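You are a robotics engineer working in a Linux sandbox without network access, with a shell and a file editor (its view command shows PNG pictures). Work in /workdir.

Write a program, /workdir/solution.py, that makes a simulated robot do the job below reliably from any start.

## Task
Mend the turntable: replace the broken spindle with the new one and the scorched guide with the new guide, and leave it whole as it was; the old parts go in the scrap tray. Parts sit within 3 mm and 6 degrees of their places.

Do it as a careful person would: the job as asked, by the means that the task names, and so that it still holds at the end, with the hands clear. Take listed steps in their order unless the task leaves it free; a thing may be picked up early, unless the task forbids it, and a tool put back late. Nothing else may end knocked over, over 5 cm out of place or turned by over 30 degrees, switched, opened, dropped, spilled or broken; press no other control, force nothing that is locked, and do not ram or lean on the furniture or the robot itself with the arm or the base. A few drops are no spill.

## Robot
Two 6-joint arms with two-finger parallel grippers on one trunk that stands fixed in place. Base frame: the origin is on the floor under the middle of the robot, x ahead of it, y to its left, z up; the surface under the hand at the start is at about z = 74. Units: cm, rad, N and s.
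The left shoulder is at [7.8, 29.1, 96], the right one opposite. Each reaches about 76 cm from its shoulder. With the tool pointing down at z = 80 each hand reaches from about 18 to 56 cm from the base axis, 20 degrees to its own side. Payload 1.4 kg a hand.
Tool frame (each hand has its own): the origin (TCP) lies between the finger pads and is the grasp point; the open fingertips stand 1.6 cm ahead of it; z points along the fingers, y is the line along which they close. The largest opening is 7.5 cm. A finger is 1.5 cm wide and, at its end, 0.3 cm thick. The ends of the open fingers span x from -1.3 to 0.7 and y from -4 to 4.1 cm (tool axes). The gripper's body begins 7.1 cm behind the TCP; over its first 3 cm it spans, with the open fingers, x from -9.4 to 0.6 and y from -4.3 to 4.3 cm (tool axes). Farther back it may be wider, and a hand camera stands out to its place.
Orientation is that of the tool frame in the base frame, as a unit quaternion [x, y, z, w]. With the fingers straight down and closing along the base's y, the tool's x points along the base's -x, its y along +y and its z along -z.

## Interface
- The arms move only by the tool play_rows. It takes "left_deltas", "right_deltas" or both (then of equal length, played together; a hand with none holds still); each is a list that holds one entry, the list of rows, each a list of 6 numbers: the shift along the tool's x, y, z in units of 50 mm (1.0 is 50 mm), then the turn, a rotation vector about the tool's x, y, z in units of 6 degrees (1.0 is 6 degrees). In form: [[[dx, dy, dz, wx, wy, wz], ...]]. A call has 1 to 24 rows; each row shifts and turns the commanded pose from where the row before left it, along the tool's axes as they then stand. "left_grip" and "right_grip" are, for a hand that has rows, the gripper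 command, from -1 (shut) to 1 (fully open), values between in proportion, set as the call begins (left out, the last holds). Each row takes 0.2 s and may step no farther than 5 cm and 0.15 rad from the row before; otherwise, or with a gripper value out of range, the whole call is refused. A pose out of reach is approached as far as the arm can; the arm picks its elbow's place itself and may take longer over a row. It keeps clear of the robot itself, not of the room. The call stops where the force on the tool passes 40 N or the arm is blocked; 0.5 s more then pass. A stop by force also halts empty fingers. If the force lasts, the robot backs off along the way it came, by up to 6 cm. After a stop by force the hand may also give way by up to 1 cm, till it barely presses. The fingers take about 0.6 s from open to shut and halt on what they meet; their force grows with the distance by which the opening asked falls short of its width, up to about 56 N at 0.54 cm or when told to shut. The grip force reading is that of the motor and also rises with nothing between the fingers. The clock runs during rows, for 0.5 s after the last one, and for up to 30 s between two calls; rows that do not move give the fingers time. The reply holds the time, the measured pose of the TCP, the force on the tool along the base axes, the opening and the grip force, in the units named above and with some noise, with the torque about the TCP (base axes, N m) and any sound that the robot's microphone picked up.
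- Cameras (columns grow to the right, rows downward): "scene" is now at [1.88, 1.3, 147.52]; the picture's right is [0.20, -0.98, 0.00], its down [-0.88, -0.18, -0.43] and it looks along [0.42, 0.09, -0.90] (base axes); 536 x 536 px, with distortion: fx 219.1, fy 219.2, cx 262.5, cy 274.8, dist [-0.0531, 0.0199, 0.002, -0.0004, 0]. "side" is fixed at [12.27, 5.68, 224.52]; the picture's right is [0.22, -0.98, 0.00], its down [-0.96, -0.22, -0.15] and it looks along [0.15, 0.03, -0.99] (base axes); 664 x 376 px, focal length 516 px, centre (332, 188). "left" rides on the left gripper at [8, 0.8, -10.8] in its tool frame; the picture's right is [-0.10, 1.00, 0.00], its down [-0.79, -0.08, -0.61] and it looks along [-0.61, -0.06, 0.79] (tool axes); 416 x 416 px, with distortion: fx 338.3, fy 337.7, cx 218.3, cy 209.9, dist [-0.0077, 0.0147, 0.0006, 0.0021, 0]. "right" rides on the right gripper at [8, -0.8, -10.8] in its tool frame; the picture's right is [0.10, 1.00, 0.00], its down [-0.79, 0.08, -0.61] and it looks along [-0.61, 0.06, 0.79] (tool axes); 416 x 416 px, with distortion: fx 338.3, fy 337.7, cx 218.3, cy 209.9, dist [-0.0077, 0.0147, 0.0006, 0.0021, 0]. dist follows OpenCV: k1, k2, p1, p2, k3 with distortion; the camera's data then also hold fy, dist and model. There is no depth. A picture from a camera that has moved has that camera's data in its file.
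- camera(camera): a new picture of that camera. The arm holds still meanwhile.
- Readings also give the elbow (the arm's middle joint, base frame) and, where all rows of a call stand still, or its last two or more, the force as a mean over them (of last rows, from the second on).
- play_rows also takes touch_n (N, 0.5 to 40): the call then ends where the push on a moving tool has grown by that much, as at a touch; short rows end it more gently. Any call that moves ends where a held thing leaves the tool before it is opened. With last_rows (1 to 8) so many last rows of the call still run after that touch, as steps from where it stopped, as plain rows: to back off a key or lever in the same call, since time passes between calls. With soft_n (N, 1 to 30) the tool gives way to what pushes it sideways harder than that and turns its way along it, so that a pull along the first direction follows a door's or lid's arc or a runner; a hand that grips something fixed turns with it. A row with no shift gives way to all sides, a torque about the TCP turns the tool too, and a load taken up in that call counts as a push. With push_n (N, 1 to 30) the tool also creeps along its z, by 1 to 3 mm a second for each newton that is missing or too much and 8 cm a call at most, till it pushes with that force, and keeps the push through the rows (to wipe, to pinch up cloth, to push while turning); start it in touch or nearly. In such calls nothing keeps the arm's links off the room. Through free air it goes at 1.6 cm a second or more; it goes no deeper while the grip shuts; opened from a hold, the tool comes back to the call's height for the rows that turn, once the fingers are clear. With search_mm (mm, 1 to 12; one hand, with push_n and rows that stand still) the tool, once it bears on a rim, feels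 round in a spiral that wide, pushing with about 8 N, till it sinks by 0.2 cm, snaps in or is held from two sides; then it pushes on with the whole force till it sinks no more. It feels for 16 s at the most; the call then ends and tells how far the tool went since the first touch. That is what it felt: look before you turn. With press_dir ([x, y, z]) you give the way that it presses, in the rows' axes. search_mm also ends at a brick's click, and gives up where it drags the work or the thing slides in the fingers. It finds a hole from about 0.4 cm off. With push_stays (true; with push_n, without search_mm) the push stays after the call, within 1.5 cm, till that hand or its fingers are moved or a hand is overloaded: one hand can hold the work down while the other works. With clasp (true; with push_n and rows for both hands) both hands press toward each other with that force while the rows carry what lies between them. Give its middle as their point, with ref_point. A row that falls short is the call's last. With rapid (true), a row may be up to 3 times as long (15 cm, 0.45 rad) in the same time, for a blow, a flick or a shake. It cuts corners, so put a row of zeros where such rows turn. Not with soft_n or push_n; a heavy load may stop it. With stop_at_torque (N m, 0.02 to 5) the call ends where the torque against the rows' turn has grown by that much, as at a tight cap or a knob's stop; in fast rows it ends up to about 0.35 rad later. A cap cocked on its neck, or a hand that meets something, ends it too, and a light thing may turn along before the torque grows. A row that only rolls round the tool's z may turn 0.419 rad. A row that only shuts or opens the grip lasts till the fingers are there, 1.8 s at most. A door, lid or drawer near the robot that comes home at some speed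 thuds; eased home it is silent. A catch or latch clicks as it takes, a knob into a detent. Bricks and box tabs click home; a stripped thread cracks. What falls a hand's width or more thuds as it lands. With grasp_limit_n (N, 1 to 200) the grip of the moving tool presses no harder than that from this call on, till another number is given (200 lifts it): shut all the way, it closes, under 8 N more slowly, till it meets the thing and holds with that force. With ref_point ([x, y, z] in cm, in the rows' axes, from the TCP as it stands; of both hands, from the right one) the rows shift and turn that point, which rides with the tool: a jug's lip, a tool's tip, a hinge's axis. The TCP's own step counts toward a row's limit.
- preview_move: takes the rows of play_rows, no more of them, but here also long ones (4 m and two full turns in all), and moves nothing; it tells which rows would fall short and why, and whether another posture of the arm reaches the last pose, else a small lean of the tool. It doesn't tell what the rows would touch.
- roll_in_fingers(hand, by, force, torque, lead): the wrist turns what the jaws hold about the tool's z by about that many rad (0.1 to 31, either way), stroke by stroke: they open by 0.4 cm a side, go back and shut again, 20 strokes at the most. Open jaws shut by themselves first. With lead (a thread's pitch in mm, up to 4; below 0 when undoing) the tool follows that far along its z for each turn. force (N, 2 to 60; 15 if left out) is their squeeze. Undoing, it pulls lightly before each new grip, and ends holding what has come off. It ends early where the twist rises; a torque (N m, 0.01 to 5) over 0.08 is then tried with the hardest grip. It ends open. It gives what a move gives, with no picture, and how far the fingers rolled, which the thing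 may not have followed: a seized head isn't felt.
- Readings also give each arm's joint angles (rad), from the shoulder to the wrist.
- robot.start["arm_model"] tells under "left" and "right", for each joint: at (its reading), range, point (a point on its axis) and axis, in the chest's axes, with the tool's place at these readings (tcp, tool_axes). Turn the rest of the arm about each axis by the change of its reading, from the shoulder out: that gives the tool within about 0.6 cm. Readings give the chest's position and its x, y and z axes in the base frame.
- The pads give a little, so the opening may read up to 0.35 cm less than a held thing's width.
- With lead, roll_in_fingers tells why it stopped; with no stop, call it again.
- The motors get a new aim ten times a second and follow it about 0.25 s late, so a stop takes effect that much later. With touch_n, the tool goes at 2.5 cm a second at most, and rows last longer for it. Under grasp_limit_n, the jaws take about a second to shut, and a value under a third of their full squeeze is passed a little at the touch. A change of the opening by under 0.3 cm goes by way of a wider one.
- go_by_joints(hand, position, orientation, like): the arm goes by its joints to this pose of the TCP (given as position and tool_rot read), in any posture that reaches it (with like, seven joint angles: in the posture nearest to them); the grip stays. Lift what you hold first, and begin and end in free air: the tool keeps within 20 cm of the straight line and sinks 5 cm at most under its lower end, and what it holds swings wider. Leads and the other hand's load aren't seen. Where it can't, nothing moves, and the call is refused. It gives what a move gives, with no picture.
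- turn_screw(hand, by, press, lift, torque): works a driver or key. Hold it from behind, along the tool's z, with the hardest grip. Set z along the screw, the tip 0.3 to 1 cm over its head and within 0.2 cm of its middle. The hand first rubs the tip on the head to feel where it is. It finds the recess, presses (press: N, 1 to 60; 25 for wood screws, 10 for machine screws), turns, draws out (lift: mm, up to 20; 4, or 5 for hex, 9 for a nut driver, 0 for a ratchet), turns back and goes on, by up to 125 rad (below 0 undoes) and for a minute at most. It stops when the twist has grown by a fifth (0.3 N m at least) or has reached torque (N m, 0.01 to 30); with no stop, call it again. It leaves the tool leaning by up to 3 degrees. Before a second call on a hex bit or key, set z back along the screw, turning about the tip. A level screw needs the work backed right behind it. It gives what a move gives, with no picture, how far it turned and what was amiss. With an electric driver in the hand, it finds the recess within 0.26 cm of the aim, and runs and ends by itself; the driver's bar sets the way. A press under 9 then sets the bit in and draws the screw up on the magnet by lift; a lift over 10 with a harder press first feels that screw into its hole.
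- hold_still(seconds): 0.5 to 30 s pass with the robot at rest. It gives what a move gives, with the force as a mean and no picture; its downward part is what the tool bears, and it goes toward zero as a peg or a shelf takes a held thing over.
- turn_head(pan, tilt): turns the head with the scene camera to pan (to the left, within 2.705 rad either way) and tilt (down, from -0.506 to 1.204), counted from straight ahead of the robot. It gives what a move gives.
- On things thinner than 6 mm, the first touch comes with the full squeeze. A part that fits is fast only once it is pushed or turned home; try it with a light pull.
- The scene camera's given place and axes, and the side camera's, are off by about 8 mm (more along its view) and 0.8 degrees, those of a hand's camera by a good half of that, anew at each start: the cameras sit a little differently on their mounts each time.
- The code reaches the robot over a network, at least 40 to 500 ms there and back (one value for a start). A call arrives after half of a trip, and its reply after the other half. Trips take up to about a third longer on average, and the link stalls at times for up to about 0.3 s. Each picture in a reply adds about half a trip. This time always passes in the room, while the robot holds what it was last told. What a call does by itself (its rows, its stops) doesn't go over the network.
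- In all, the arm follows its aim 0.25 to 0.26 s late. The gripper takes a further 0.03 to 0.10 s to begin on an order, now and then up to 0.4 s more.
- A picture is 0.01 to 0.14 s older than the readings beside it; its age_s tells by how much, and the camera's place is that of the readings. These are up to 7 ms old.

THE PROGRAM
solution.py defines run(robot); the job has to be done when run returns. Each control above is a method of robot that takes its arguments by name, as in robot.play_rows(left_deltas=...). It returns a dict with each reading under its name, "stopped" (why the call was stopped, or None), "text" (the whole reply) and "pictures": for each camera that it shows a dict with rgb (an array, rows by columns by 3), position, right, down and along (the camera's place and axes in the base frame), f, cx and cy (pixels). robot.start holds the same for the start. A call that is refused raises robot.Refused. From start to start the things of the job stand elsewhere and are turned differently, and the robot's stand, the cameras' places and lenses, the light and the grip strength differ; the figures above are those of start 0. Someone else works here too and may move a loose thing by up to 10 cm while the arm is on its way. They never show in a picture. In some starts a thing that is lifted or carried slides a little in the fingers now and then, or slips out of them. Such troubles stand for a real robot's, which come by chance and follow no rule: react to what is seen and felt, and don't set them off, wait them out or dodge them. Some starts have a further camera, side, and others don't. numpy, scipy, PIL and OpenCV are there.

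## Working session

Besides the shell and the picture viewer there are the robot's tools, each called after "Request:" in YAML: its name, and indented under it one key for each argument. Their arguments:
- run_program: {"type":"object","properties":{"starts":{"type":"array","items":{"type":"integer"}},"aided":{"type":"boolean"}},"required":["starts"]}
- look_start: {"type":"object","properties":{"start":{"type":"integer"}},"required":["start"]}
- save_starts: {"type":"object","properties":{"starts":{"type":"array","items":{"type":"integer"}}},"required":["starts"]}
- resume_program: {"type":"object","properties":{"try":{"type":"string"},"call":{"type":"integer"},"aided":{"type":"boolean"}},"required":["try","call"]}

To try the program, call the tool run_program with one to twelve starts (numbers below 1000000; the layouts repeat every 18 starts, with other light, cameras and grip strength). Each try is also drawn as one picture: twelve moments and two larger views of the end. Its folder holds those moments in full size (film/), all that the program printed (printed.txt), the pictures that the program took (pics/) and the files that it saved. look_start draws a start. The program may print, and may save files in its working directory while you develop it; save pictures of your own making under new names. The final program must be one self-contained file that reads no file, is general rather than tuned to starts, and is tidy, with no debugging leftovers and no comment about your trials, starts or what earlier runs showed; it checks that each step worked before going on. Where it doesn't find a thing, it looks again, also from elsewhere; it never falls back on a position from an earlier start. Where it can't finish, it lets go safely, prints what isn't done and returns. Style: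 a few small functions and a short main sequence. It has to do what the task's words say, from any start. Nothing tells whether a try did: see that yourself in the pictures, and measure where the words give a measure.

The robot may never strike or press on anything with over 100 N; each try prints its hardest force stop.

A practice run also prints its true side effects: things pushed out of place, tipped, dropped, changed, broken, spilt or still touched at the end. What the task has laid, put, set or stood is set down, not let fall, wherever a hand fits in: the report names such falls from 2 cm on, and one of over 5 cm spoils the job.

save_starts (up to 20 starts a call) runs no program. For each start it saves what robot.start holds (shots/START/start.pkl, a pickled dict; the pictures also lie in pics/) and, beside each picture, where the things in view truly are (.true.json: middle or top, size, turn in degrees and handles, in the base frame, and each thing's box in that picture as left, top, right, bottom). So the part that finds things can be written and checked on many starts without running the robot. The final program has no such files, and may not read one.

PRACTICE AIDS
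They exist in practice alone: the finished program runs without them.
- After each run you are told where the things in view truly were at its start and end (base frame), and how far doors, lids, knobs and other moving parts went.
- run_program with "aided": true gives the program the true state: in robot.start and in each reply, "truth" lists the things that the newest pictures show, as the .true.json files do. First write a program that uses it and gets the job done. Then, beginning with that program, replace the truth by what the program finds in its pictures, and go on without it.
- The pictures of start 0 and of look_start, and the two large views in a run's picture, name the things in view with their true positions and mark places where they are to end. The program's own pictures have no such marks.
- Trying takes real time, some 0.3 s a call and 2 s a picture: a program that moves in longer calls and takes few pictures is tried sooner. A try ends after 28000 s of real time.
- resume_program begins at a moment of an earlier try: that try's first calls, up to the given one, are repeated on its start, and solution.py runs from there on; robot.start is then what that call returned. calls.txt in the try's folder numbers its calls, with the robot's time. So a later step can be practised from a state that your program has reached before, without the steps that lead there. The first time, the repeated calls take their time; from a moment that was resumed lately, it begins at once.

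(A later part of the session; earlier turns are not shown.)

```bash
cd /workdir; python3 -c "
import cv2,numpy as np,json
out=[]
for s in [1,2,4,10,11,15,16,17,7,9]:
    im=cv2.imread(f'shots/{s}/pics/000_scene.png')
    t=[t for t in json.load(open(f'shots/{s}/pics/000_scene.true.json'))['things'] if t['name']=='new spindle'][0]
    b=t['box'];cx,cy=(b[0]+b[2])//2,(b[1]+b[3])//2
    r=int((b[2]-b[0])*1.3)
    out.append(cv2.resize(im[cy-r:cy+r,cx-r:cx+r],(380,380),interpolation=cv2.INTER_CUBIC))
cv2.imwrite('v/sp.png',np.vstack([np.hstack(out[:5]),np.hstack(out[5:])]))
im=cv2.imread('shots/4/pics/000_side.png')
cv2.imwrite('v/leaf.png',cv2.resize(im[0:300,130:420],None,fx=4,fy=4,interpolation=cv2.INTER_CUBIC))
"
```

```text
(no output)
```

View /workdir/v/sp.png

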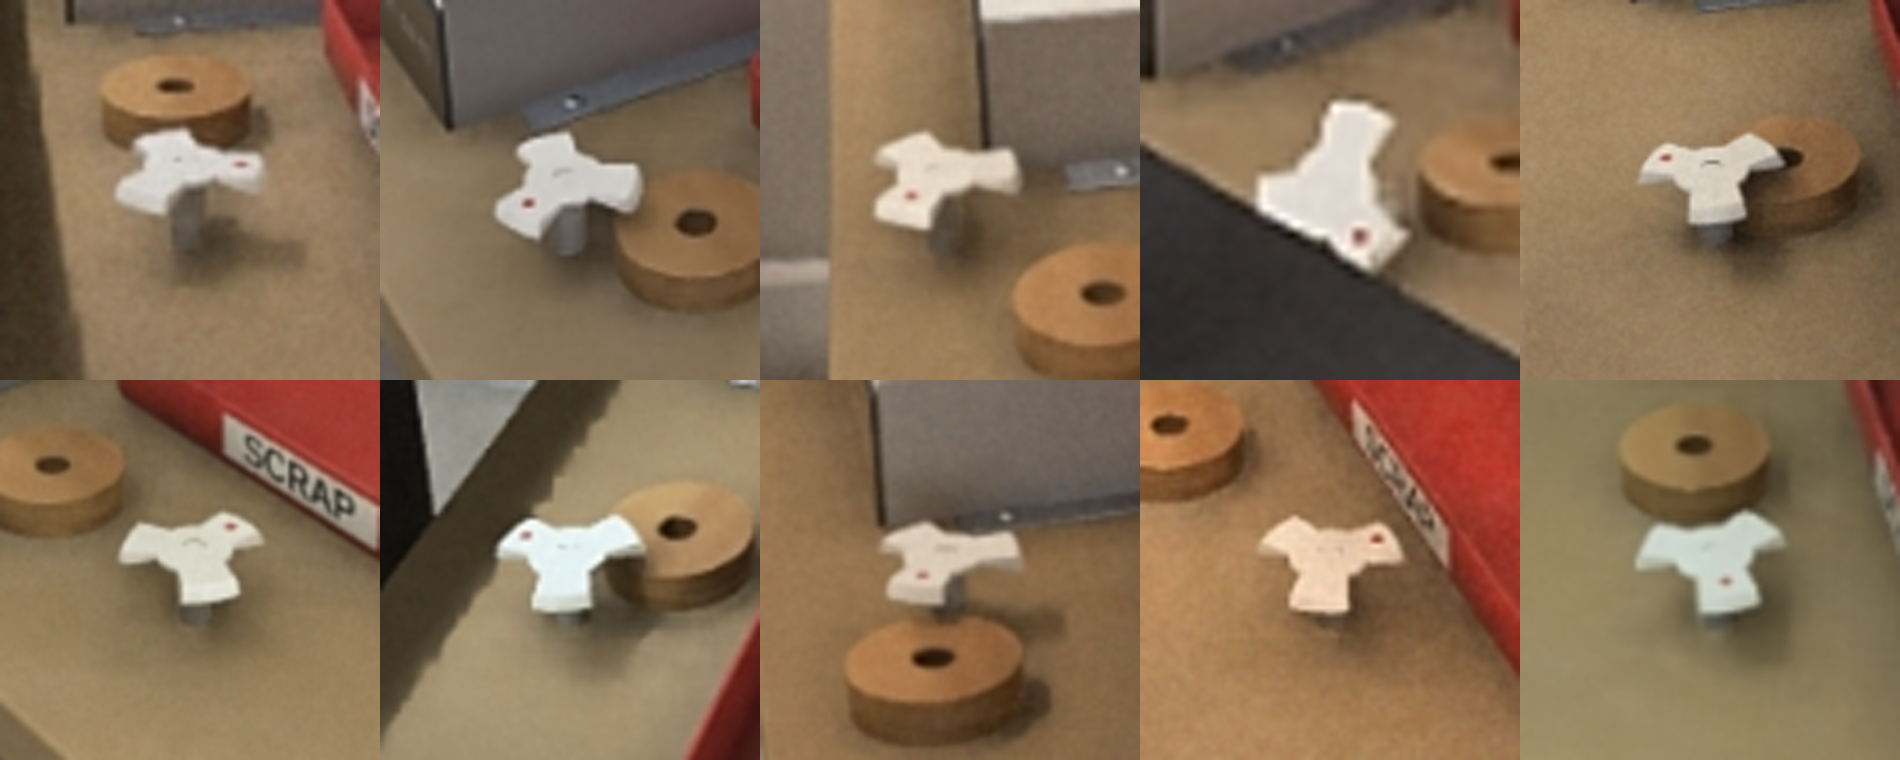

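View /workdir/v/leaf.png

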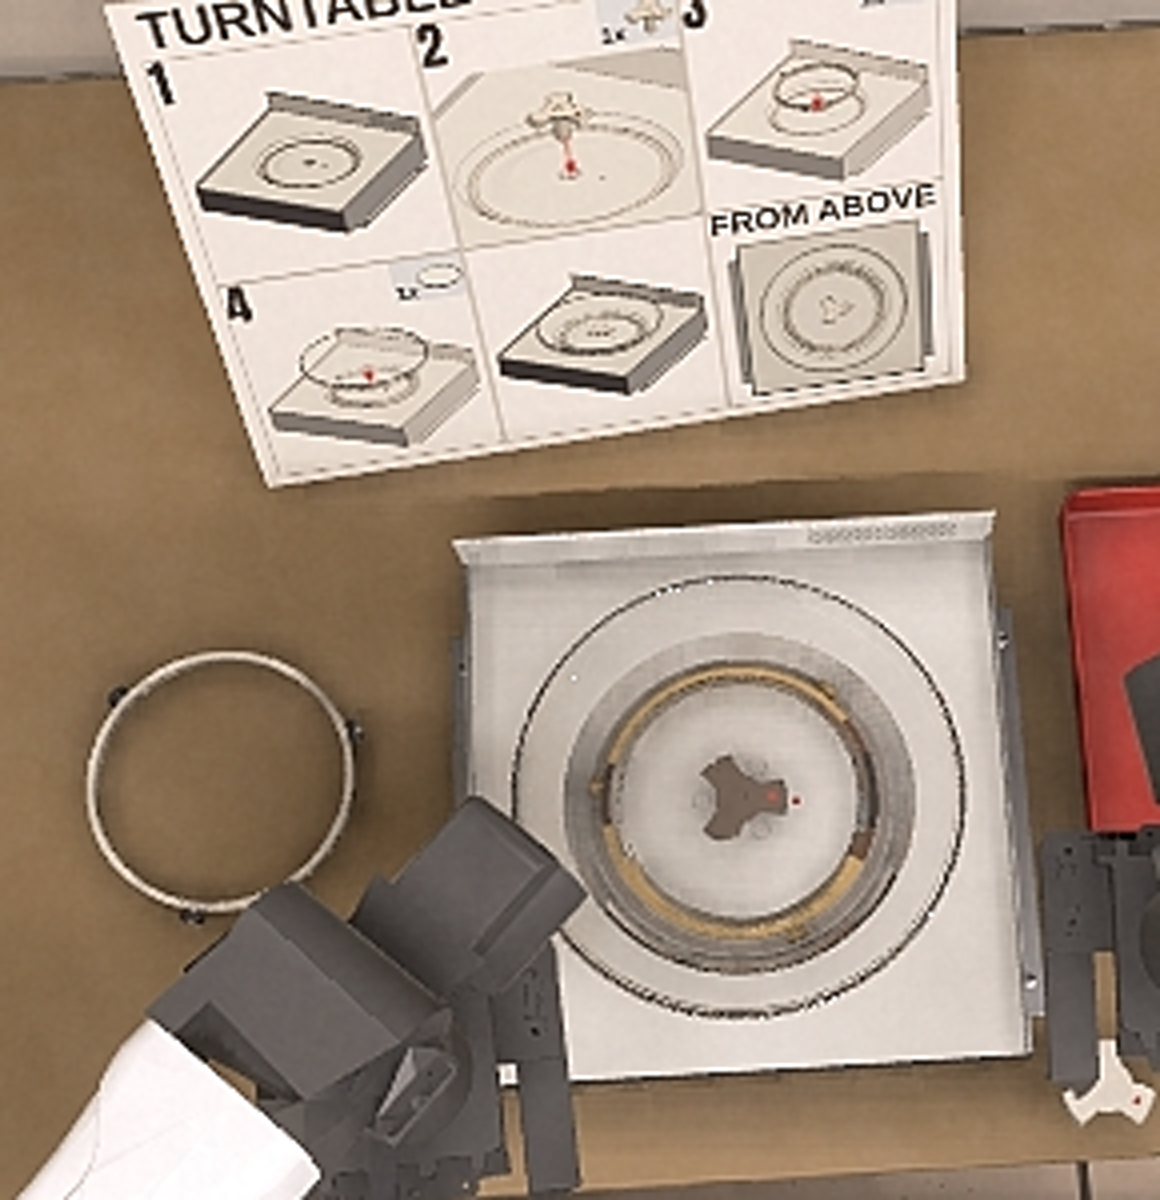

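Request:
save_starts:
  starts: [18,19,20,28,36,37,46,100,101,102,1000,1001,5003,77777]

```text
shots/18: start.pkl, pics/000_scene.true.json, pics/000_right.true.json, pics/000_left.true.json, pics/000_side.true.json
shots/19: start.pkl, pics/000_scene.true.json, pics/000_right.true.json, pics/000_left.true.json, pics/000_side.true.json
shots/20: start.pkl, pics/000_scene.true.json, pics/000_right.true.json, pics/000_left.true.json, pics/000_side.true.json
shots/28: start.pkl, pics/000_scene.true.json, pics/000_right.true.json, pics/000_left.true.json, pics/000_side.true.json
shots/36: start.pkl, pics/000_scene.true.json, pics/000_right.true.json, pics/000_left.true.json, pics/000_side.true.json
shots/37: start.pkl, pics/000_scene.true.json, pics/000_right.true.json, pics/000_left.true.json, pics/000_side.true.json
shots/46: start.pkl, pics/000_scene.true.json, pics/000_right.true.json, pics/000_left.true.json, pics/000_side.true.json
shots/100: start.pkl, pics/000_scene.true.json, pics/000_right.true.json, pics/000_left.true.json, pics/000_side.true.json
shots/101: start.pkl, pics/000_scene.true.json, pics/000_right.true.json, pics/000_left.true.json, pics/000_side.true.json
shots/102: start.pkl, pics/000_scene.true.json, pics/000_right.true.json, pics/000_left.true.json, pics/000_side.true.json
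shots/1000: start.pkl, pics/000_scene.true.json, pics/000_right.true.json, pics/000_left.true.json, pics/000_side.true.json
shots/1001: start.pkl, pics/000_scene.true.json, pics/000_right.true.json, pics/000_left.true.json, pics/000_side.true.json
shots/5003: start.pkl, pics/000_scene.true.json, pics/000_right.true.json, pics/000_left.true.json, pics/000_side.true.json
shots/77777: start.pkl, pics/000_scene.true.json, pics/000_right.true.json, pics/000_left.true.json, pics/000_side.true.json
```

```bash
cd /workdir; python3 -c "
import json,glob,pickle
for s in [18, 19, 20, 28, 36, 37, 46, 100, 101, 102, 1000, 1001, 5003, 77777]:
    d=pickle.load(open(f'shots/{s}/start.pkl','rb'))
    P=d['pictures']
    print('==',s,s%18,list(P),d['left_position'],d.get('head pan, tilt'), P['scene']['position'],P['scene']['f'],P['left']['f'],P['left']['cx'],P['left']['dist'])
    seen={}
    for f in glob.glob(f'shots/{s}/pics/*.true.json'):
        for t in json.load(open(f))['things']: seen[t['name']]=t
    print('   ',' | '.join(f\"{n} {t.get('centre',t.get('top'))} {t.get('yaw')}\" + (f\" tilt {t.get('tilt')}\" if t.get('tilt') else '') for n,t in seen.items() if n not in ('scrap',) and 'wheel' not in n))
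"
python3 -c "
import cv2,numpy as np
ims=[cv2.imread(f'shots/{s}/pics/000_{h}.png') for s in [1,4,7,10,16] for h in ['left','right']]
cv2.imwrite('v/hand.png',np.vstack([np.hstack(ims[0::2]),np.hstack(ims[1::2])]))
"
```

```text
== 18 0 ['scene', 'right', 'left', 'side'] [28.11, 17.96, 102.7] None [-32.17 -98.95 138.56] 685.9 338.3 218.3 [-0.0077  0.0147  0.0006  0.0021  0.    ]
    new guide [32.1, 41.1, 74.7] -68.0 | glass platter [38.0, 8.0, 81.1] -90.0 | new spindle [25.0, -9.6, 75.4] 23.0 | drilled block [26.5, -17.0, 74.8] -90.0 | scrap tray [44.5, -24.0, 75.5] -90.0
== 19 1 ['scene', 'right', 'left', 'side'] [31.55, 24.13, 99.3] None [ 68.15 -76.59 110.2 ] 565.9 338.3 218.3 [-0.0077  0.0147  0.0006  0.0021  0.    ]
    new guide [35.4, 44.6, 74.7] -94.0 | glass platter [38.0, 13.0, 81.1] -90.0 | new spindle [25.9, -21.1, 75.4] -16.0 | scorched guide [38.0, 13.0, 79.2] -40.0 | drilled block [26.5, -12.0, 74.8] -90.0 | scrap tray [44.5, -19.0, 75.5] -90.0
== 20 2 ['scene', 'right', 'left', 'side'] [26.4, 45.92, 99.04] None [  54.13 -118.73  146.68] 685.9 338.3 218.3 [-0.0077  0.0147  0.0006  0.0021  0.    ]
    new guide [41.9, 36.5, 74.7] -67.0 | glass platter [48.0, 3.0, 81.1] -90.0 | new spindle [34.4, -19.8, 75.4] -156.0 | drilled block [38.1, -22.5, 74.8] -89.0 | scrap tray [54.5, -29.0, 75.5] -90.0
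== 28 10 ['scene', 'right', 'left', 'side'] [28.7, 16.74, 99.35] None [ 40.63 -82.37 119.91] 506.9 338.3 218.3 [-0.0077  0.0147  0.0006  0.0021  0.    ]
    new guide [46.1, 42.0, 74.7] -66.0 | glass platter [48.0, 13.0, 81.1] -90.0 | new spindle [31.5, -14.1, 75.2] -95.0 tilt 57 | drilled block [36.2, -15.4, 74.8] -92.0 | scrap tray [54.5, -19.0, 75.5] -90.0
== 36 0 ['scene', 'right', 'left', 'side'] [33.14, 21.68, 99.27] None [  63.19 -114.73  133.9 ] 685.9 338.3 218.3 [-0.0077  0.0147  0.0006  0.0021  0.    ]
    new guide [32.1, 41.1, 74.7] -68.0 | glass platter [38.0, 8.0, 81.1] -90.0 | new spindle [25.0, -9.6, 75.4] 23.0 | drilled block [26.5, -17.0, 74.8] -90.0 | scrap tray [44.5, -24.0, 75.5] -90.0 | leaflet [70.8, 14.5, 87.3] -103.0
== 37 1 ['scene', 'right', 'left', 'side'] [31.48, 23.75, 99.38] None [  30.79 -113.97  132.91] 685.9 338.3 218.3 [-0.0077  0.0147  0.0006  0.0021  0.    ]
    new guide [35.4, 44.6, 74.7] -94.0 | glass platter [38.0, 13.0, 81.1] -90.0 | new spindle [25.9, -21.1, 75.4] -16.0 | drilled block [26.5, -12.0, 74.8] -90.0 | scrap tray [44.5, -19.0, 75.5] -90.0
== 46 10 ['scene', 'right', 'left', 'side'] [30.83, 24.69, 99.3] None [ 54.95 -82.38 115.55] 543.3 338.3 218.3 [-0.0077  0.0147  0.0006  0.0021  0.    ]
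    new guide [46.1, 42.0, 74.7] -66.0 | glass platter [48.0, 13.0, 81.1] -90.0 | new spindle [31.5, -14.1, 75.2] -95.0 tilt 57 | scorched guide [48.0, 13.0, 79.2] -40.0 | drilled block [36.2, -15.4, 74.8] -92.0 | scrap tray [54.5, -19.0, 75.5] -90.0
== 100 10 ['scene', 'right', 'left', 'side'] [29.34, 15.95, 99.3] None [  2.74 -74.2  120.18] 603.8 338.3 218.3 [-0.0077  0.0147  0.0006  0.0021  0.    ]
    new guide [46.1, 42.0, 74.7] -66.0 | glass platter [48.0, 13.0, 81.1] -90.0 | new spindle [31.5, -14.1, 75.2] -95.0 tilt 57 | drilled block [36.2, -15.4, 74.8] -92.0 | scrap tray [54.5, -19.0, 75.5] -90.0
== 101 11 ['scene', 'right', 'left', 'side'] [28.58, 17.69, 99.33] None [  -2.44 -112.8   135.02] 685.9 338.3 218.3 [-0.0077  0.0147  0.0006  0.0021  0.    ]
    new guide [34.9, 40.6, 74.7] -69.0 | glass platter [43.0, 8.0, 81.1] -90.0 | new spindle [30.0, -24.4, 75.4] 149.0 | drilled block [33.0, -22.6, 74.8] -101.0 | scrap tray [49.5, -24.0, 75.5] -90.0
== 102 12 ['scene', 'right', 'left', 'side'] [27.02, 4.23, 99.47] None [ -19.29 -159.91  158.48] 685.9 338.3 218.3 [-0.0077  0.0147  0.0006  0.0021  0.    ]
    new guide [41.6, 25.2, 74.7] -82.0 | glass platter [48.0, -7.0, 81.1] -90.0 | new spindle [29.2, -25.8, 75.4] -58.0 | drilled block [36.5, -32.0, 74.8] -90.0 | scrap tray [54.5, -39.0, 75.5] -90.0
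== 1000 10 ['scene', 'right', 'left', 'side'] [28.98, 16.7, 99.34] None [ 76.37 -71.45 130.03] 504.7 338.3 218.3 [-0.0077  0.0147  0.0006  0.0021  0.    ]
    new guide [46.1, 42.0, 74.7] -66.0 | glass platter [48.0, 13.0, 81.1] -90.0 | new spindle [31.5, -14.1, 75.2] -95.0 tilt 57 | drilled block [36.2, -15.4, 74.8] -92.0 | scrap tray [54.5, -19.0, 75.5] -90.0
== 1001 11 ['scene', 'right', 'left', 'side'] [29.42, 16.2, 99.31] None [  8.64 -82.18 121.74] 571.4 338.3 218.3 [-0.0077  0.0147  0.0006  0.0021  0.    ]
    new guide [34.9, 40.6, 74.7] -69.0 | glass platter [43.0, 8.0, 81.1] -90.0 | new spindle [30.0, -24.4, 75.4] 149.0 | drilled block [33.0, -22.5, 74.8] -101.0 | scrap tray [49.5, -24.0, 75.5] -90.0
== 5003 17 ['scene', 'right', 'left', 'side'] [31.5, 23.9, 99.29] None [ 13.67 -79.78 115.01] 580.7 338.3 218.3 [-0.0077  0.0147  0.0006  0.0021  0.    ]
    new guide [36.5, 46.1, 74.7] -64.0 | glass platter [43.0, 13.0, 81.1] -90.0 | new spindle [29.5, -10.4, 75.4] -122.0 | scorched guide [43.0, 13.0, 79.2] -40.0 | drilled block [28.6, -14.9, 74.8] -85.0 | scrap tray [49.5, -19.0, 75.5] -90.0 | leaflet [73.9, 24.5, 87.3] -74.0
== 77777 17 ['scene', 'right', 'left', 'side'] [32.13, 22.66, 99.33] None [ 34.18 -80.65 122.47] 599.5 338.3 218.3 [-0.0077  0.0147  0.0006  0.0021  0.    ]
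    new guide [36.5, 46.1, 74.7] -64.0 | glass platter [43.0, 13.0, 81.1] -90.0 | new spindle [29.5, -10.4, 75.4] -122.0 | drilled block [28.6, -14.9, 74.8] -85.0 | scrap tray [49.5, -19.0, 75.5] -90.0 | leaflet [73.9, 24.5, 87.3] -74.0
```

View /workdir/v/hand.png

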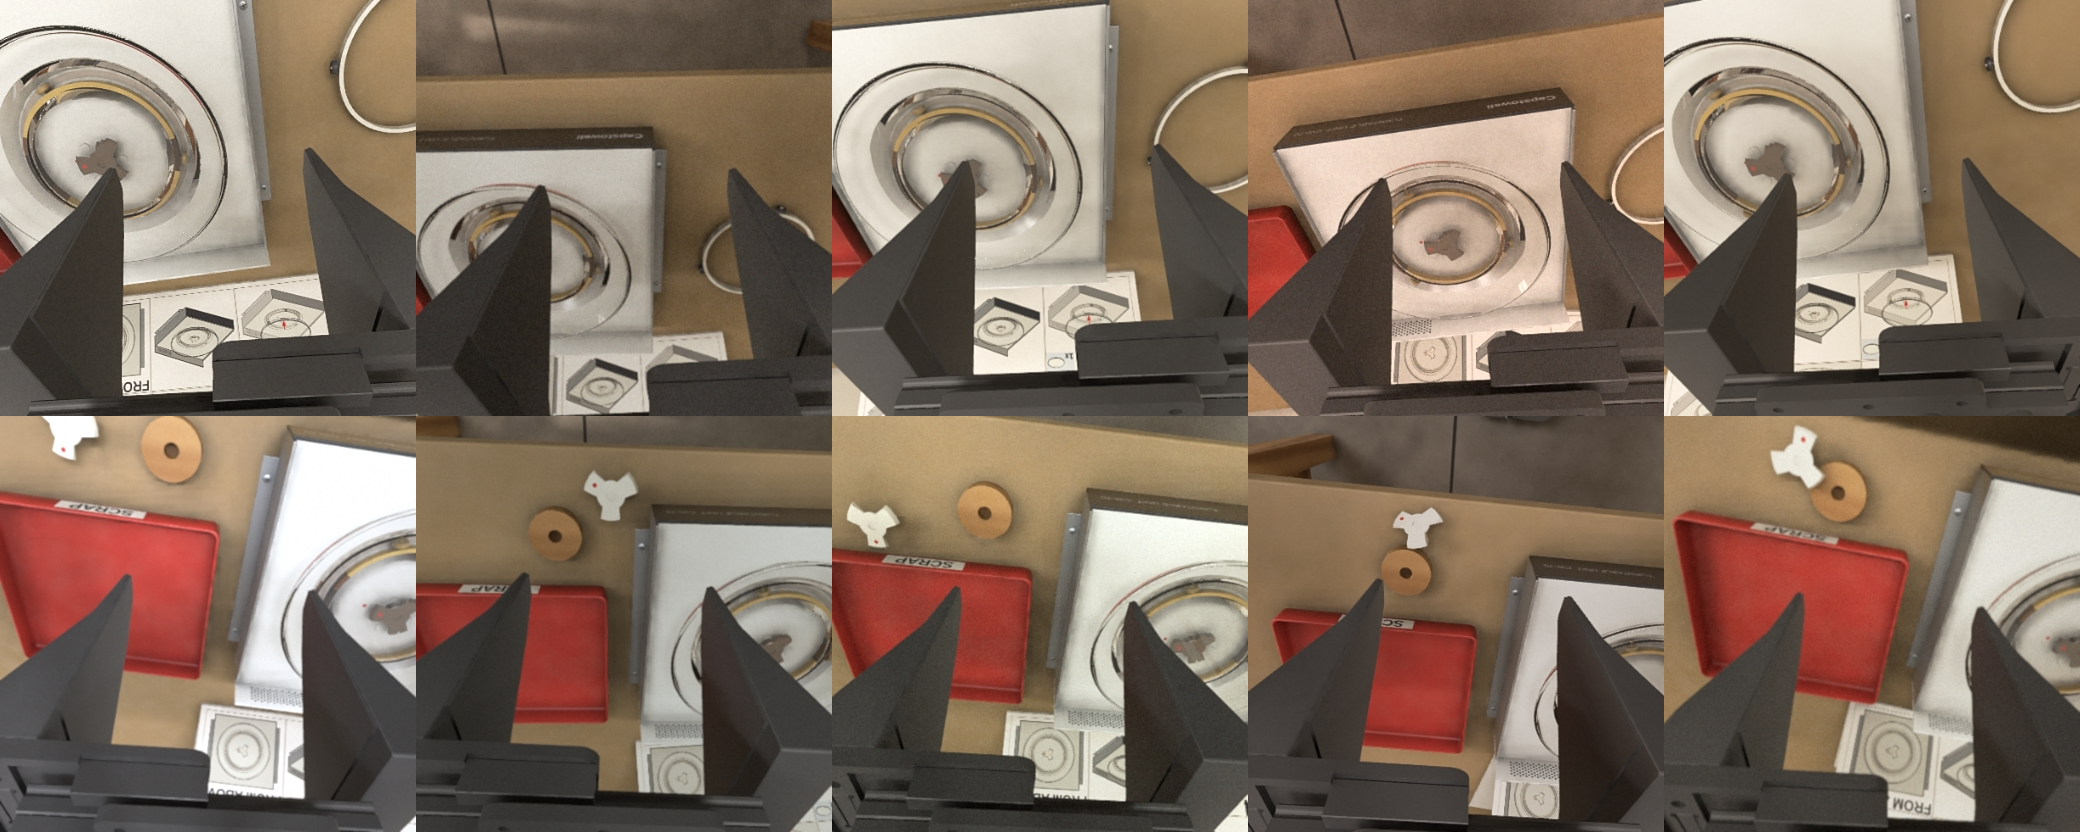

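```bash
cd /workdir; mkdir -p dev; cat > dev/u.py <<'EOF'
import numpy as np, cv2, json, pickle, glob, os
from scipy.spatial.transform import Rotation as Rot
np.set_printoptions(precision=3,suppress=True,linewidth=170)
def load(s): return pickle.load(open(f'/workdir/shots/{s}/start.pkl','rb'))
def truth(s):
    seen={}
    for f in glob.glob(f'/workdir/shots/{s}/pics/*.true.json'):
        for t in json.load(open(f))['things']: seen[t['name']]=t
    return seen
def T(R,p):
    M=np.eye(4);M[:3,:3]=R;M[:3,3]=p;return M
def toolT(d,h): return T(Rot.from_quat(d[h+'_tool_rot']).as_matrix(),d[h+'_position'])
def camT(p):
    R=np.array([p['right'],p['down'],p['along']]).T
    return T(Rot.from_matrix(R).as_matrix(),p['position'])
def proj(p,X,C=None):
    C=camT(p) if C is None else C
    Y=(np.atleast_2d(X)-C[:3,3])@C[:3,:3]
    x,y=Y[:,0]/Y[:,2],Y[:,1]/Y[:,2]
    k1,k2,p1,p2,k3=p.get('dist',[0]*5)
    r=x*x+y*y;g=1+k1*r+k2*r*r+k3*r**3
    return np.c_[p['f']*(x*g+2*p1*x*y+p2*(r+2*x*x))+p['cx'],p.get('fy',p['f'])*(y*g+p1*(r+2*y*y)+2*p2*x*y)+p['cy']]
inv=np.linalg.inv
def sheet(ims,n,name,scale=1):
    ims=[cv2.resize(i,None,fx=scale,fy=scale,interpolation=cv2.INTER_CUBIC if scale>1 else cv2.INTER_AREA) if scale!=1 else i for i in ims]
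    h=max(i.shape[0] for i in ims);w=max(i.shape[1] for i in ims)
    rows=(len(ims)+n-1)//n
    o=np.zeros((rows*h,n*w,3),np.uint8)
    for k,i in enumerate(ims): o[k//n*h:k//n*h+i.shape[0],k%n*w:k%n*w+i.shape[1]]=i
    cv2.imwrite('/workdir/v/'+name+'.png',o)
def bgr(p): return np.ascontiguousarray(p['rgb'][:,:,::-1])
EOF
cd dev; python3 -c "
from u import *
for s in list(range(10)):
    d=load(s)
    for h in ['left','right']:
        p=d['pictures'][h];M=inv(toolT(d,h))@camT(p)
        tr={t['name']:t for t in json.load(open(f'/workdir/shots/{s}/pics/000_{h}.true.json'))['things']}
        e=''
        for n in ['drilled block','first new guide wheel']:
          if 'box' in tr.get(n,{}):
            b=tr[n]['box'];e=np.array([b[0]+b[2],b[1]+b[3]])/2-proj(p,tr[n]['centre'])[0]
        print(s,h,M[:3,3],np.degrees(Rot.from_matrix(M[:3,:3]).as_euler('xyz')).round(1),proj(p,[[0,-3.75,1.6],[0,3.75,1.6]],M).round().ravel(),e)
"
```

```text
0 left [  8.001   0.821 -10.893] [-37.8  -0.   95.8] [134. 187. 305. 173.] [ 19.245 -12.871]
0 right [  7.938  -0.801 -10.812] [-37.7  -0.1  84.5] [132. 174. 304. 188.] [-5.376 -6.106]
1 left [  7.957   0.729 -10.888] [-37.7   0.1  95.6] [135. 187. 306. 173.] [ -1.108 -10.08 ]
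1 right [  8.     -0.756 -10.768] [-37.8   0.   84.4] [131. 175. 302. 189.] [ 14.689 -13.296]
2 left [  8.007   0.757 -10.853] [-37.8  -0.1  95.5] [135. 187. 306. 174.] [ 7.861 -6.356]
2 right [  8.029  -0.772 -10.793] [-37.8   0.   84.3] [131. 174. 302. 189.] [-11.667   0.23 ]
3 left [  8.002   0.743 -10.835] [-37.8  -0.1  95.6] [136. 188. 307. 174.] [-0.12   4.323]
3 right [  8.023  -0.768 -10.785] [-37.8   0.   84.4] [131. 175. 302. 189.] [ 3.663 10.032]
4 left [  8.012   0.783 -10.881] [-37.7   0.1  95.6] [134. 188. 305. 174.] [-17.99   23.583]
4 right [  8.002  -0.73  -10.784] [-37.7   0.1  84.4] [130. 175. 301. 189.] [-8.508  8.363]
5 left [  8.013   0.801 -10.887] [-37.8   0.   95.5] [133. 187. 304. 174.] [-6.516 11.251]
5 right [  7.913  -0.769 -10.789] [-37.8  -0.1  84.2] [131. 172. 303. 187.] 
6 left [  7.962   0.722 -10.896] [-37.7  -0.1  95.6] [136. 187. 307. 173.] [5.318 3.822]
6 right [  7.997  -0.777 -10.779] [-37.7  -0.   84.3] [131. 175. 303. 189.] [-0.156 17.88 ]
7 left [  7.925   0.806 -10.857] [-37.8  -0.   95.7] [134. 186. 305. 172.] [ 3.835 -5.47 ]
7 right [  7.991  -0.831 -10.763] [-37.8   0.   84.4] [132. 175. 304. 189.] [ 0.274 -1.488]
8 left [  8.064   0.785 -10.883] [-37.8   0.   95.5] [134. 188. 305. 174.] 
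8 right [  7.978  -0.763 -10.777] [-37.9   0.1  84.4] [131. 174. 302. 188.] [21.323  6.835]
9 left [  8.      0.743 -10.857] [-37.8   0.   95.5] [135. 187. 306. 173.] 
9 right [  7.977  -0.743 -10.754] [-37.8  -0.   84.4] [130. 174. 302. 189.] [21.952  3.291]
```

```bash
cd /workdir/dev; cat > kin.py <<'EOF'
from u import *
def fk_model(m,q,chest=(0,0,96)):
    M=np.eye(4)
    for i in range(7):
        a=np.array(m['axis'][i]);
        if not a.any(): continue
        a=a/np.linalg.norm(a);p=np.array(m['point'][i])
        R=Rot.from_rotvec(a*(q[i]-m['at'][i])).as_matrix()
        M=M@T(R,p-R@p)
    E=T(Rot.from_matrix(np.array(m['tool_axes']).T).as_matrix(),m['tcp'])
    return T(np.eye(3),chest)@M@E
def zero_model(m):
    M=np.eye(4);out=[]
    q0=[0,0,0,np.pi/2,0,np.pi/2,0]
    for i in range(7):
        a=np.array(m['axis'][i]);
        if not a.any(): continue
        a=a/np.linalg.norm(a);p=np.array(m['point'][i])
        out.append(np.r_[M[:3,:3]@p+M[:3,3],M[:3,:3]@a])
        R=Rot.from_rotvec(a*(q0[i]-m['at'][i])).as_matrix()
        M=M@T(R,p-R@p)
    return np.array(out),fk_model(m,q0,(0,0,0))
if __name__=='__main__':
  for h in ['left','right']:
    Z=[zero_model(load(s)['arm_model'][h]) for s in range(18)]
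    print(h);print(np.mean([z[0] for z in Z],0));print(np.std([z[0] for z in Z],0).max())
    print(np.mean([z[1] for z in Z],0),np.std([z[1] for z in Z],0).max())
    for s in range(4):
        d=load(s);F=fk_model(d['arm_model'][h],d[h+'_joint angles']);E=inv(F)@toolT(d,h)
        print(E[:3,3],Rot.from_matrix(E[:3,:3]).as_rotvec(degrees=True), np.array(d['arm_model'][h]['at'])-d[h+'_joint angles'])
EOF
python3 kin.py
```

```text
left
[[ 6.    30.    -4.09   0.     0.    -1.   ]
 [ 8.    29.998 -0.    -0.     1.     0.   ]
 [ 8.001 29.998 26.4   -0.     1.     0.   ]
 [32.499 29.998 32.4   -0.     1.    -0.   ]
 [39.9   30.    36.351 -0.    -0.     1.   ]
 [43.43  30.    32.401 -1.    -0.    -0.   ]]
0.00550915665430751
[[ 0.    -0.     1.    56.53 ]
 [ 0.     1.     0.    30.001]
 [-1.     0.     0.    28.002]
 [ 0.     0.     0.     1.   ]] 0.005514137434400165
[-0.043 -0.023  0.02 ] [ 0.013  0.032 -0.001] [ 0.     0.001  0.    -0.001 -0.     0.    -0.001]
[ 0.004 -0.006  0.016] [ 0.063 -0.043  0.05 ] [ 0.  0.  0.  0. -0. -0. -0.]
[ 0.008 -0.007 -0.016] [-0.04   0.007  0.116] [ 0.001 -0.001  0.     0.001 -0.     0.    -0.001]
[ 0.01   0.018 -0.027] [-0.055  0.058  0.057] [ 0.    -0.     0.     0.     0.    -0.001 -0.   ]
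right
[[  6.    -30.     -4.09    0.      0.      1.   ]
 [  7.999 -29.997   0.     -0.      1.      0.   ]
 [  7.999 -29.997  26.4    -0.      1.     -0.   ]
 [ 32.501 -29.998  32.4    -0.      1.     -0.   ]
 [ 39.901 -30.001  36.349  -0.     -0.     -1.   ]
 [ 43.431 -30.     32.398   1.     -0.     -0.   ]]
0.004790455606727449
[[ -0.      0.      1.     56.531]
 [ -0.      1.     -0.    -30.   ]
 [ -1.     -0.     -0.     27.998]
 [  0.      0.      0.      1.   ]] 0.0054636496479411115
[-0.005 -0.018  0.031] [ 0.003 -0.026 -0.   ] [-0.001  0.     0.     0.     0.    -0.001 -0.001]
[0.018 0.018 0.035] [ 0.057  0.089 -0.005] [ 0.001  0.001  0.     0.001 -0.     0.     0.   ]
[-0.042  0.01  -0.002] [0.005 0.026 0.115] [-0.001 -0.     0.    -0.    -0.001 -0.     0.   ]
[ 0.006  0.004 -0.033] [-0.041 -0.046  0.053] [ 0.    -0.001  0.    -0.    -0.    -0.     0.001]
```

```bash
cd /workdir/dev; cat > x_base.py <<'EOF'
import numpy as np, cv2, pickle, time
from scipy.spatial.transform import Rotation as Rot
np.set_printoptions(precision=2,suppress=True,linewidth=170)
inv=np.linalg.inv
def T(R,p):
    M=np.eye(4);M[:3,:3]=R;M[:3,3]=p;return M
def toolT(d,h): return T(Rot.from_quat(d[h+'_tool_rot']).as_matrix(),d[h+'_position'])
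class Rec:
    def __init__(s,r):
        s._r=r;s.log=[('start',{},r.start)];s.start=r.start;s.Refused=r.Refused;s.last=r.start
    def __getattr__(s,n):
        def f(**k):
            o=getattr(s._r,n)(**k);s.log.append((n,k,o));s.last=o;return o
        return f
    def save(s): pickle.dump(s.log,open('log.pkl','wb'))
DOWN=np.diag([-1.,1,-1])
def rv(a,d): return Rot.from_euler(a,d,degrees=True).as_matrix()
def rows_to(A,B,step=2.5,turn=0.1):
    D=inv(A)@B;w=Rot.from_matrix(D[:3,:3]).as_rotvec()
    n=int(max(1,np.ceil(np.linalg.norm(D[:3,3])/step),np.ceil(np.linalg.norm(w)/turn)))
    return [list(map(float,np.r_[Rot.from_rotvec(-w*i/n).apply(D[:3,3]/n)/5,np.degrees(w/n)/6])) for i in range(n)]
def run(robot):
    r=Rec(robot)
    try: main(r)
    finally: r.save()
EOF
cat > x1.py <<'EOF'
def main(r):
    h='right'
    C=toolT(r.start,h)
    def go(B,**k):
        nonlocal C
        rows=rows_to(C,B)
        t0=time.time()
        o=r.play_rows(**{h+'_deltas':[rows]},**k);C=B
        M=toolT(o,h)
        print(o['t'],'cmd',B[:3,3],'err',M[:3,3]-B[:3,3],Rot.from_matrix(M[:3,:3]@B[:3,:3].T).as_rotvec(degrees=True),o[h+'_contact_force'],o[h+'_grip_width'],o['stopped'],list(o['pictures']),round(time.time()-t0,1))
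        return o
    for i in range(3): o=go(C)
    print(o['text']);print(o.keys())
    for p in [(35,-22,95),(35,-22,95),(35,-22,93),(35,-22,95),(35.3,-22,95),(35.6,-22,95),(35.9,-22,95),(35.6,-22,95),(35.3,-22,95),(35,-22,95),(35,-22.3,95),(35,-22.6,95),(35,-22.9,95),(35,-22.6,95),(35,-22.3,95),(35,-22,95),(42,-24,82)]:
        go(T(DOWN,p))
    for g in [1,0.3,-0.3,-1]:
        go(C,right_grip=g);go(C)
        t0=time.time()
        o=r.camera(camera='right');print(time.time()-t0)
    print(o['text']);print(o.keys());print(o.get('truth'))
    go(T(DOWN,(35,-22,95)),right_grip=1)
    go(T(rv('z',60)@DOWN,(36,3,87)))
    o=r.camera(camera='right');print(o.get('truth'))
    go(T(rv('z',60)@DOWN,(33,-10,92)))
    go(T(rv('z',60)@rv('y',-40)@DOWN,(30,-8,86)))
    o=r.camera(camera='right')
    go(T(rv('z',60)@rv('y',-52)@DOWN,(30,-8,84)))
    o=r.camera(camera='right')
    print(r.preview_move(right_deltas=[[[0,0,10,0,0,0]]])['text'])
    print(r.hold_still(seconds=1)['text'])
EOF
cat x_base.py x1.py > ../solution.py
```

```text
(no output)
```

Request:
run_program:
  starts: [0]
  aided: true

```text
start 0: the program ran to its end; ended at 48 s after 42 calls; force stops 0; side effects: none; picture: runs/004_start0/film.png
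truly, at the start (base frame, cm): new guide middle [32.1, 41.1, 74.7], turned -68.0 degrees; glass platter middle [38.0, 8.0, 81.1], turned -90.0 degrees; new spindle middle [25.0, -9.6, 75.4], turned 23.0 degrees; scrap top [44.5, -24.0, 74.4], turned -90.0 degrees; drilled block middle [26.5, -17.0, 74.8], turned -90.0 degrees; first new guide wheel middle [35.2, 33.7, 74.7], turned to 0.0 degrees (shut 0.0, open 360.0); scrap tray middle [44.5, -24.0, 75.5], turned -90.0 degrees
truly, at the end (base frame, cm): new guide middle [32.1, 41.1, 74.7], turned -68.0 degrees; glass platter middle [38.0, 8.0, 81.1], turned -90.0 degrees; new spindle middle [25.0, -9.6, 75.4], turned 23.0 degrees; scorched guide middle [38.0, 8.0, 79.2], turned -40.0 degrees; scrap top [44.5, -24.0, 74.4], turned -90.0 degrees; drilled block middle [26.5, -17.0, 74.8], turned -90.0 degrees; third scorched guide wheel middle [30.5, 5.3, 79.2], turned to -0.0 degrees (shut 0.0, open 360.0); scrap tray middle [44.5, -24.0, 75.5], turned -90.0 degrees; first new guide wheel middle [35.2, 33.7, 74.7], turned to 0.0 degrees (shut 0.0, open 360.0)
truly, parts that move: first new guide wheel turns from 0 (shut) to 360 (open) degrees: 0 at the start, 0 to 0 on the way, 0 at the end; third new guide wheel turns from 0 (shut) to 360 (open) degrees: -0 at the start, -0 to -0 on the way, -0 at the end; third scorched guide wheel turns from 0 (shut) to 360 (open) degrees: -0 at the start, -0 to -0 on the way, -0 at the end; first scorched guide wheel turns from 0 (shut) to 360 (open) degrees: 0 at the start, 0 to 0 on the way, 0 at the end
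0.23 0.46 0.46] [0.7, -1.5, -2.4] 7.49 None [] 1.2
38.8 cmd [36.  3. 87.] err [-0.2  -2.28  1.06] [ 0.98 -0.1  -6.61] [-5.0, -6.2, -1.0] 7.49 None [] 2.2
[{'name': 'new guide', 'centre': [32.1, 41.1, 74.7], 'size': [15.2, 15.0, 0.8], 'yaw': -68.0, 'tilt': 0, 'foot_top_z': [74.3, 75.1]}, {'name': 'glass platter', 'centre': [38.0, 8.0, 81.1], 'size': [24.7, 24.3, 2.4], 'yaw': -90.0, 'tilt': 0, 'foot_top_z': [79.9, 82.2]}, {'name': 'new spindle', 'centre': [25.0, -9.6, 75.4], 'size': [4.6, 5.4, 2.9], 'yaw': 23.0, 'tilt': 0, 'foot_top_z': [74.0, 76.9]}, {'name': 'scrap', 'top': [44.5, -24.0, 74.4], 'size': [24.4, 22.4], 'yaw': -90.0}, {'name': 'drilled block', 'centre': [26.5, -17.0, 74.8], 'size': [5.6, 5.6, 1.6], 'yaw': -90.0, 'tilt': 0, 'foot_top_z': [74.0, 75.6]}, {'name': 'scrap tray', 'centre': [44.5, -24.0, 75.5], 'size': [25.0, 23.0, 3.0], 'yaw': -90.0, 'tilt': 0, 'foot_top_z': [74.0, 77.0]}, {'name': 'first new guide wheel', 'centre': [35.2, 33.7, 74.7], 'moves': 'turns', 'axis': [0.38, -0.92, 0.0], 'pivot': [35.2, 33.7, 74.7], 'now': 0.0, 'shut_open': [0.0, 360.0]}, {'name': 'leaflet', 'centre': [70.8, 14.5, 87.3], 'size': [42.0, 19.3, 26.5], 'yaw': -103.0, 'tilt': 0, 'foot_top_z': [74.0, 100.5]}]
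41.2 cmd [ 33. -10.  92.] err [-1.47 -1.54  0.46] [-0.05  0.77 -6.61] [3.4, 2.7, 0.8] 7.49 None [] 1.5
43.6 cmd [30. -8. 86.] err [-1.25 -2.08  0.43] [-1.77  0.44 -5.78] [3.0, 3.1, -0.2] 7.49 None [] 1.7
45.5 cmd [30. -8. 84.] err [-1.54 -2.17  0.36] [-2.2   0.94 -5.65] [-0.2, 0.9, 2.5] 7.49 None [] 1.3
right hand would fall short: row 1 (row 1: the arm is stretched; short by 5.1 cm and 0.0 rad; no clear posture reaches the last pose from here)
t: 48.1
left_position: [29.59, 15.23, 102.42]
left_tool_rot: [0.004, 1.0, -0.004, -0.002]
left_contact_force: [0.8, 0.7, -1.0]
left_mean force: [-0.07, 0.14, -0.17]
left_ft_torque: [-0.01, -0.01, 0.01]
left_grip_width: 7.49
left_gripper_force: 0.0
left_joint angles: [0.483, 0.183, 0.0, 1.447, 1.51, 1.564, 0.473]
left_elbow: [12.0, 26.81, 122.0]
right_position: [28.97, -9.71, 84.92]
right_tool_rot: [-0.415, 0.799, 0.194, 0.39]
right_contact_force: [-0.9, 1.3, 2.7]
right_mean force: [-0.72, 1.18, 2.37]
right_ft_torque: [-0.11, 0.0, -0.02]
right_grip_width: 7.49
right_gripper_force: 0.0
right_joint angles: [0.621, -0.152, 0.0, 2.796, -0.379, 1.323, -0.22]
right_elbow: [4.4, -31.19, 122.09]
chest position: [0.01, -0.01, 95.99]
chest axes: [[1.0, 0.0, 0.0], [0.0, 1.0, 0.0], [0.0, 0.0, 1.0]]
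head pan, tilt: [0.199, 1.122]
```

```bash
cd /workdir; ls runs/004_start0 runs/004_start0/*/ | head -50; grep -v "^left_\|^\[{" runs/004_start0/printed.txt | cut -c1-220 | head -80; head -5 runs/004_start0/calls.txt | cut -c1-200
```

```text
runs/004_start0:
calls.txt
film
film.png
log.pkl
pics
printed.txt
solution.py

runs/004_start0/film/:
00_0s.png
01_5s.png
02_10s.png
03_10s.png
04_16s.png
05_21s.png
06_27s.png
07_32s.png
08_39s.png
09_39s.png
10_44s.png
11_48s.png

runs/004_start0/pics/:
000_left.json
000_left.png
000_right.json
000_right.png
000_scene.json
000_scene.png
000_side.json
000_side.png
027_right.json
027_right.png
031_right.json
031_right.png
034_right.json
034_right.png
038_right.json
038_right.png
042_right.json
042_right.png
045_right.json
045_right.png
048_right.json
048_right.png
0.9 cmd [ 25.54  -8.99 102.37] err [-0.01  0.02  0.  ] [ 0.   -0.    0.11] [0.2, 0.8, -0.5] 7.49 None [] 0.5
1.9 cmd [ 25.54  -8.99 102.37] err [-0.01  0.02  0.  ] [ 0.   -0.    0.11] [-0.1, -0.5, -0.1] 7.49 None [] 0.5
2.9 cmd [ 25.54  -8.99 102.37] err [-0.01  0.02  0.  ] [ 0.   -0.    0.11] [-0.1, 0.5, 0.6] 7.49 None [] 0.5
t: 2.9
right_position: [25.53, -8.97, 102.37]
right_tool_rot: [-0.008, 1.0, 0.005, -0.003]
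right_contact_force: [-0.1, 0.5, 0.6]
right_mean force: [0.01, 0.09, -0.41]
right_ft_torque: [0.01, -0.01, -0.03]
right_grip_width: 7.49
right_gripper_force: 0.1
right_joint angles: [0.716, 0.192, 0.0, 1.44, 1.508, 1.559, 0.702]
right_elbow: [11.31, -25.4, 121.9]
right joints allow a turn about the tool's z of: [1.396, -2.967]
chest position: [0.01, -0.01, 95.99]
chest axes: [[1.0, 0.0, 0.0], [0.0, 1.0, 0.0], [0.0, 0.0, 1.0]]
head pan, tilt: [0.199, 1.122]
dict_keys(['stopped', 'text', 't', 'left_position', 'left_tool_rot', 'left_contact_force', 'left_mean force', 'left_ft_torque', 'left_grip_width', 'left_gripper_force', 'left_joint angles', 'left_elbow', 'right_position'
5.3 cmd [ 35. -22.  95.] err [-0.22  0.37  0.59] [ 0.46 -0.11 -0.69] [-1.0, 0.5, 0.2] 7.49 None [] 1.6
6.3 cmd [ 35. -22.  95.] err [-0.14  0.35  0.57] [ 0.46 -0.34 -0.23] [-1.1, -0.4, 1.8] 7.49 None [] 0.7
7.3 cmd [ 35. -22.  93.] err [-0.35  0.28  0.65] [ 0.34  0.23 -0.23] [0.8, 0.3, 1.7] 7.49 None [] 0.5
8.4 cmd [ 35. -22.  95.] err [ 0.05  0.38 -0.34] [ 0.46 -0.46 -0.23] [-1.8, 0.3, -1.5] 7.49 None [] 0.6
9.4 cmd [ 35.3 -22.   95. ] err [-0.18  0.36  0.04] [ 0.46 -0.46 -0.23] [-5.1, -0.9, -1.8] 7.49 None [] 0.6
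10.4 cmd [ 35.6 -22.   95. ] err [-0.23  0.44  0.01] [ 0.46 -0.23 -0.11] [-5.3, -0.9, -1.6] 7.49 None [] 0.6
11.4 cmd [ 35.9 -22.   95. ] err [-0.12  0.42  0.14] [ 0.46 -0.46 -0.23] [-6.2, 0.2, -1.5] 7.49 None [] 1.0
12.4 cmd [ 35.6 -22.   95. ] err [0.14 0.41 0.16] [ 0.46 -0.34 -0.11] [0.0, 0.6, -0.4] 7.49 None [] 0.7
13.5 cmd [ 35.3 -22.   95. ] err [0.36 0.39 0.11] [ 0.46 -0.34 -0.11] [2.5, 0.5, 1.4] 7.49 None [] 0.6
14.5 cmd [ 35. -22.  95.] err [ 0.24  0.27 -0.26] [ 0.23  0.69 -0.11] [3.4, 1.4, 0.6] 7.49 None [] 0.7
15.6 cmd [ 35.  -22.3  95. ] err [ 0.17  0.47 -0.32] [ 0.23  0.8  -0.23] [3.7, 3.1, 1.8] 7.49 None [] 0.7
16.6 cmd [ 35.  -22.6  95. ] err [ 0.13  0.42 -0.4 ] [ 0.11  1.15 -0.23] [5.4, 1.9, 0.5] 7.49 None [] 0.9
17.6 cmd [ 35.  -22.9  95. ] err [ 0.09  0.42 -0.4 ] [ 0.11  1.15 -0.23] [5.4, 1.5, 1.4] 7.49 None [] 0.6
18.6 cmd [ 35.  -22.6  95. ] err [ 0.07  0.16 -0.41] [0.11 1.15 0.  ] [4.4, 1.0, 0.6] 7.49 None [] 0.5
19.7 cmd [ 35.  -22.3  95. ] err [ 0.03 -0.03 -0.41] [0.11 1.26 0.11] [3.7, 0.0, 0.6] 7.49 None [] 0.6
20.8 cmd [ 35. -22.  95.] err [-0.01 -0.12 -0.41] [0.11 1.15 0.34] [3.2, 0.0, 0.3] 7.49 None [] 0.6
22.8 cmd [ 42. -24.  82.] err [-0.85  0.16  0.31] [ 0.11  1.15 -0.46] [-5.9, -0.3, 0.2] 7.49 None [] 1.6
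23.9 cmd [ 42. -24.  82.] err [-0.63  0.17  0.32] [ 0.23  0.69 -0.23] [-5.0, -0.4, 0.9] 7.49 None [] 0.6
24.9 cmd [ 42. -24.  82.] err [-0.62  0.17  0.32] [ 0.23  0.69 -0.23] [-4.3, -0.9, 0.8] 7.49 None [] 0.5
0.6869487762451172
26.7 cmd [ 42. -24.  82.] err [-0.59  0.16  0.32] [ 0.23  0.57 -0.23] [-3.6, -0.1, 0.5] 4.9 None [] 0.7
27.7 cmd [ 42. -24.  82.] err [-0.58  0.16  0.32] [ 0.23  0.57 -0.23] [-4.1, 0.0, 0.8] 4.9 None [] 0.8
0.6187195777893066
29.4 cmd [ 42. -24.  82.] err [-0.54  0.15  0.31] [ 0.23  0.57 -0.11] [-4.1, -0.3, -0.2] 2.59 None [] 0.8
30.4 cmd [ 42. -24.  82.] err [-0.53  0.15  0.31] [ 0.23  0.46 -0.11] [-3.3, 0.1, 0.1] 2.59 None [] 0.5
0.5916900634765625
32.1 cmd [ 42. -24.  82.] err [-0.44  0.17  0.3 ] [ 0.23  0.34 -0.11] [-2.4, 0.6, 0.3] 0.0 None [] 0.7
33.2 cmd [ 42. -24.  82.] err [-0.44  0.16  0.3 ] [ 0.23  0.34 -0.11] [-2.9, -0.5, 0.9] 0.0 None [] 0.8
0.6222987174987793
taken
dict_keys(['stopped', 'text', 'taken', 'truth', 'pictures'])
35.7 cmd [ 35. -22.  95.] err [ 0.03 -0.11 -0.83] [0.23 0.46 0.46] [0.7, -1.5, -2.4] 7.49 None [] 1.2
38.8 cmd [36.  3. 87.] err [-0.2  -2.28  1.06] [ 0.98 -0.1  -6.61] [-5.0, -6.2, -1.0] 7.49 None [] 2.2
41.2 cmd [ 33. -10.  92.] err [-1.47 -1.54  0.46] [-0.05  0.77 -6.61] [3.4, 2.7, 0.8] 7.49 None [] 1.5
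43.6 cmd [30. -8. 86.] err [-1.25 -2.08  0.43] [-1.77  0.44 -5.78] [3.0, 3.1, -0.2] 7.49 None [] 1.7
45.5 cmd [30. -8. 84.] err [-1.54 -2.17  0.36] [-2.2   0.94 -5.65] [-0.2, 0.9, 2.5] 7.49 None [] 1.3
right hand would fall short: row 1 (row 1: the arm is stretched; short by 5.1 cm and 0.0 rad; no clear posture reaches the last pose from here)
t: 48.1
right_position: [28.97, -9.71, 84.92]
right_tool_rot: [-0.415, 0.799, 0.194, 0.39]
right_contact_force: [-0.9, 1.3, 2.7]
right_mean force: [-0.72, 1.18, 2.37]
right_ft_torque: [-0.11, 0.0, -0.02]
right_grip_width: 7.49
right_gripper_force: 0.0
right_joint angles: [0.621, -0.152, 0.0, 2.796, -0.379, 1.323, -0.22]
right_elbow: [4.4, -31.19, 122.09]
chest position: [0.01, -0.01, 95.99]
chest axes: [[1.0, 0.0, 0.0], [0.0, 1.0, 0.0], [0.0, 0.0, 1.0]]
head pan, tilt: [0.199, 1.122]
1 0.9 s play_rows
2 1.9 s play_rows
3 2.9 s play_rows
4 5.3 s play_rows
5 6.3 s play_rows
```

```bash
cd /workdir/dev; python3 -c "
from u import *
L=pickle.load(open('../runs/004_start0/log.pkl','rb'))
ims=[bgr(o['pictures']['right']) for n,k,o in L if n=='camera']
sheet(ims[:4],4,'a',1.2)
sheet(ims[4:],3,'b',1.6)
"
```

```text
(no output)
```

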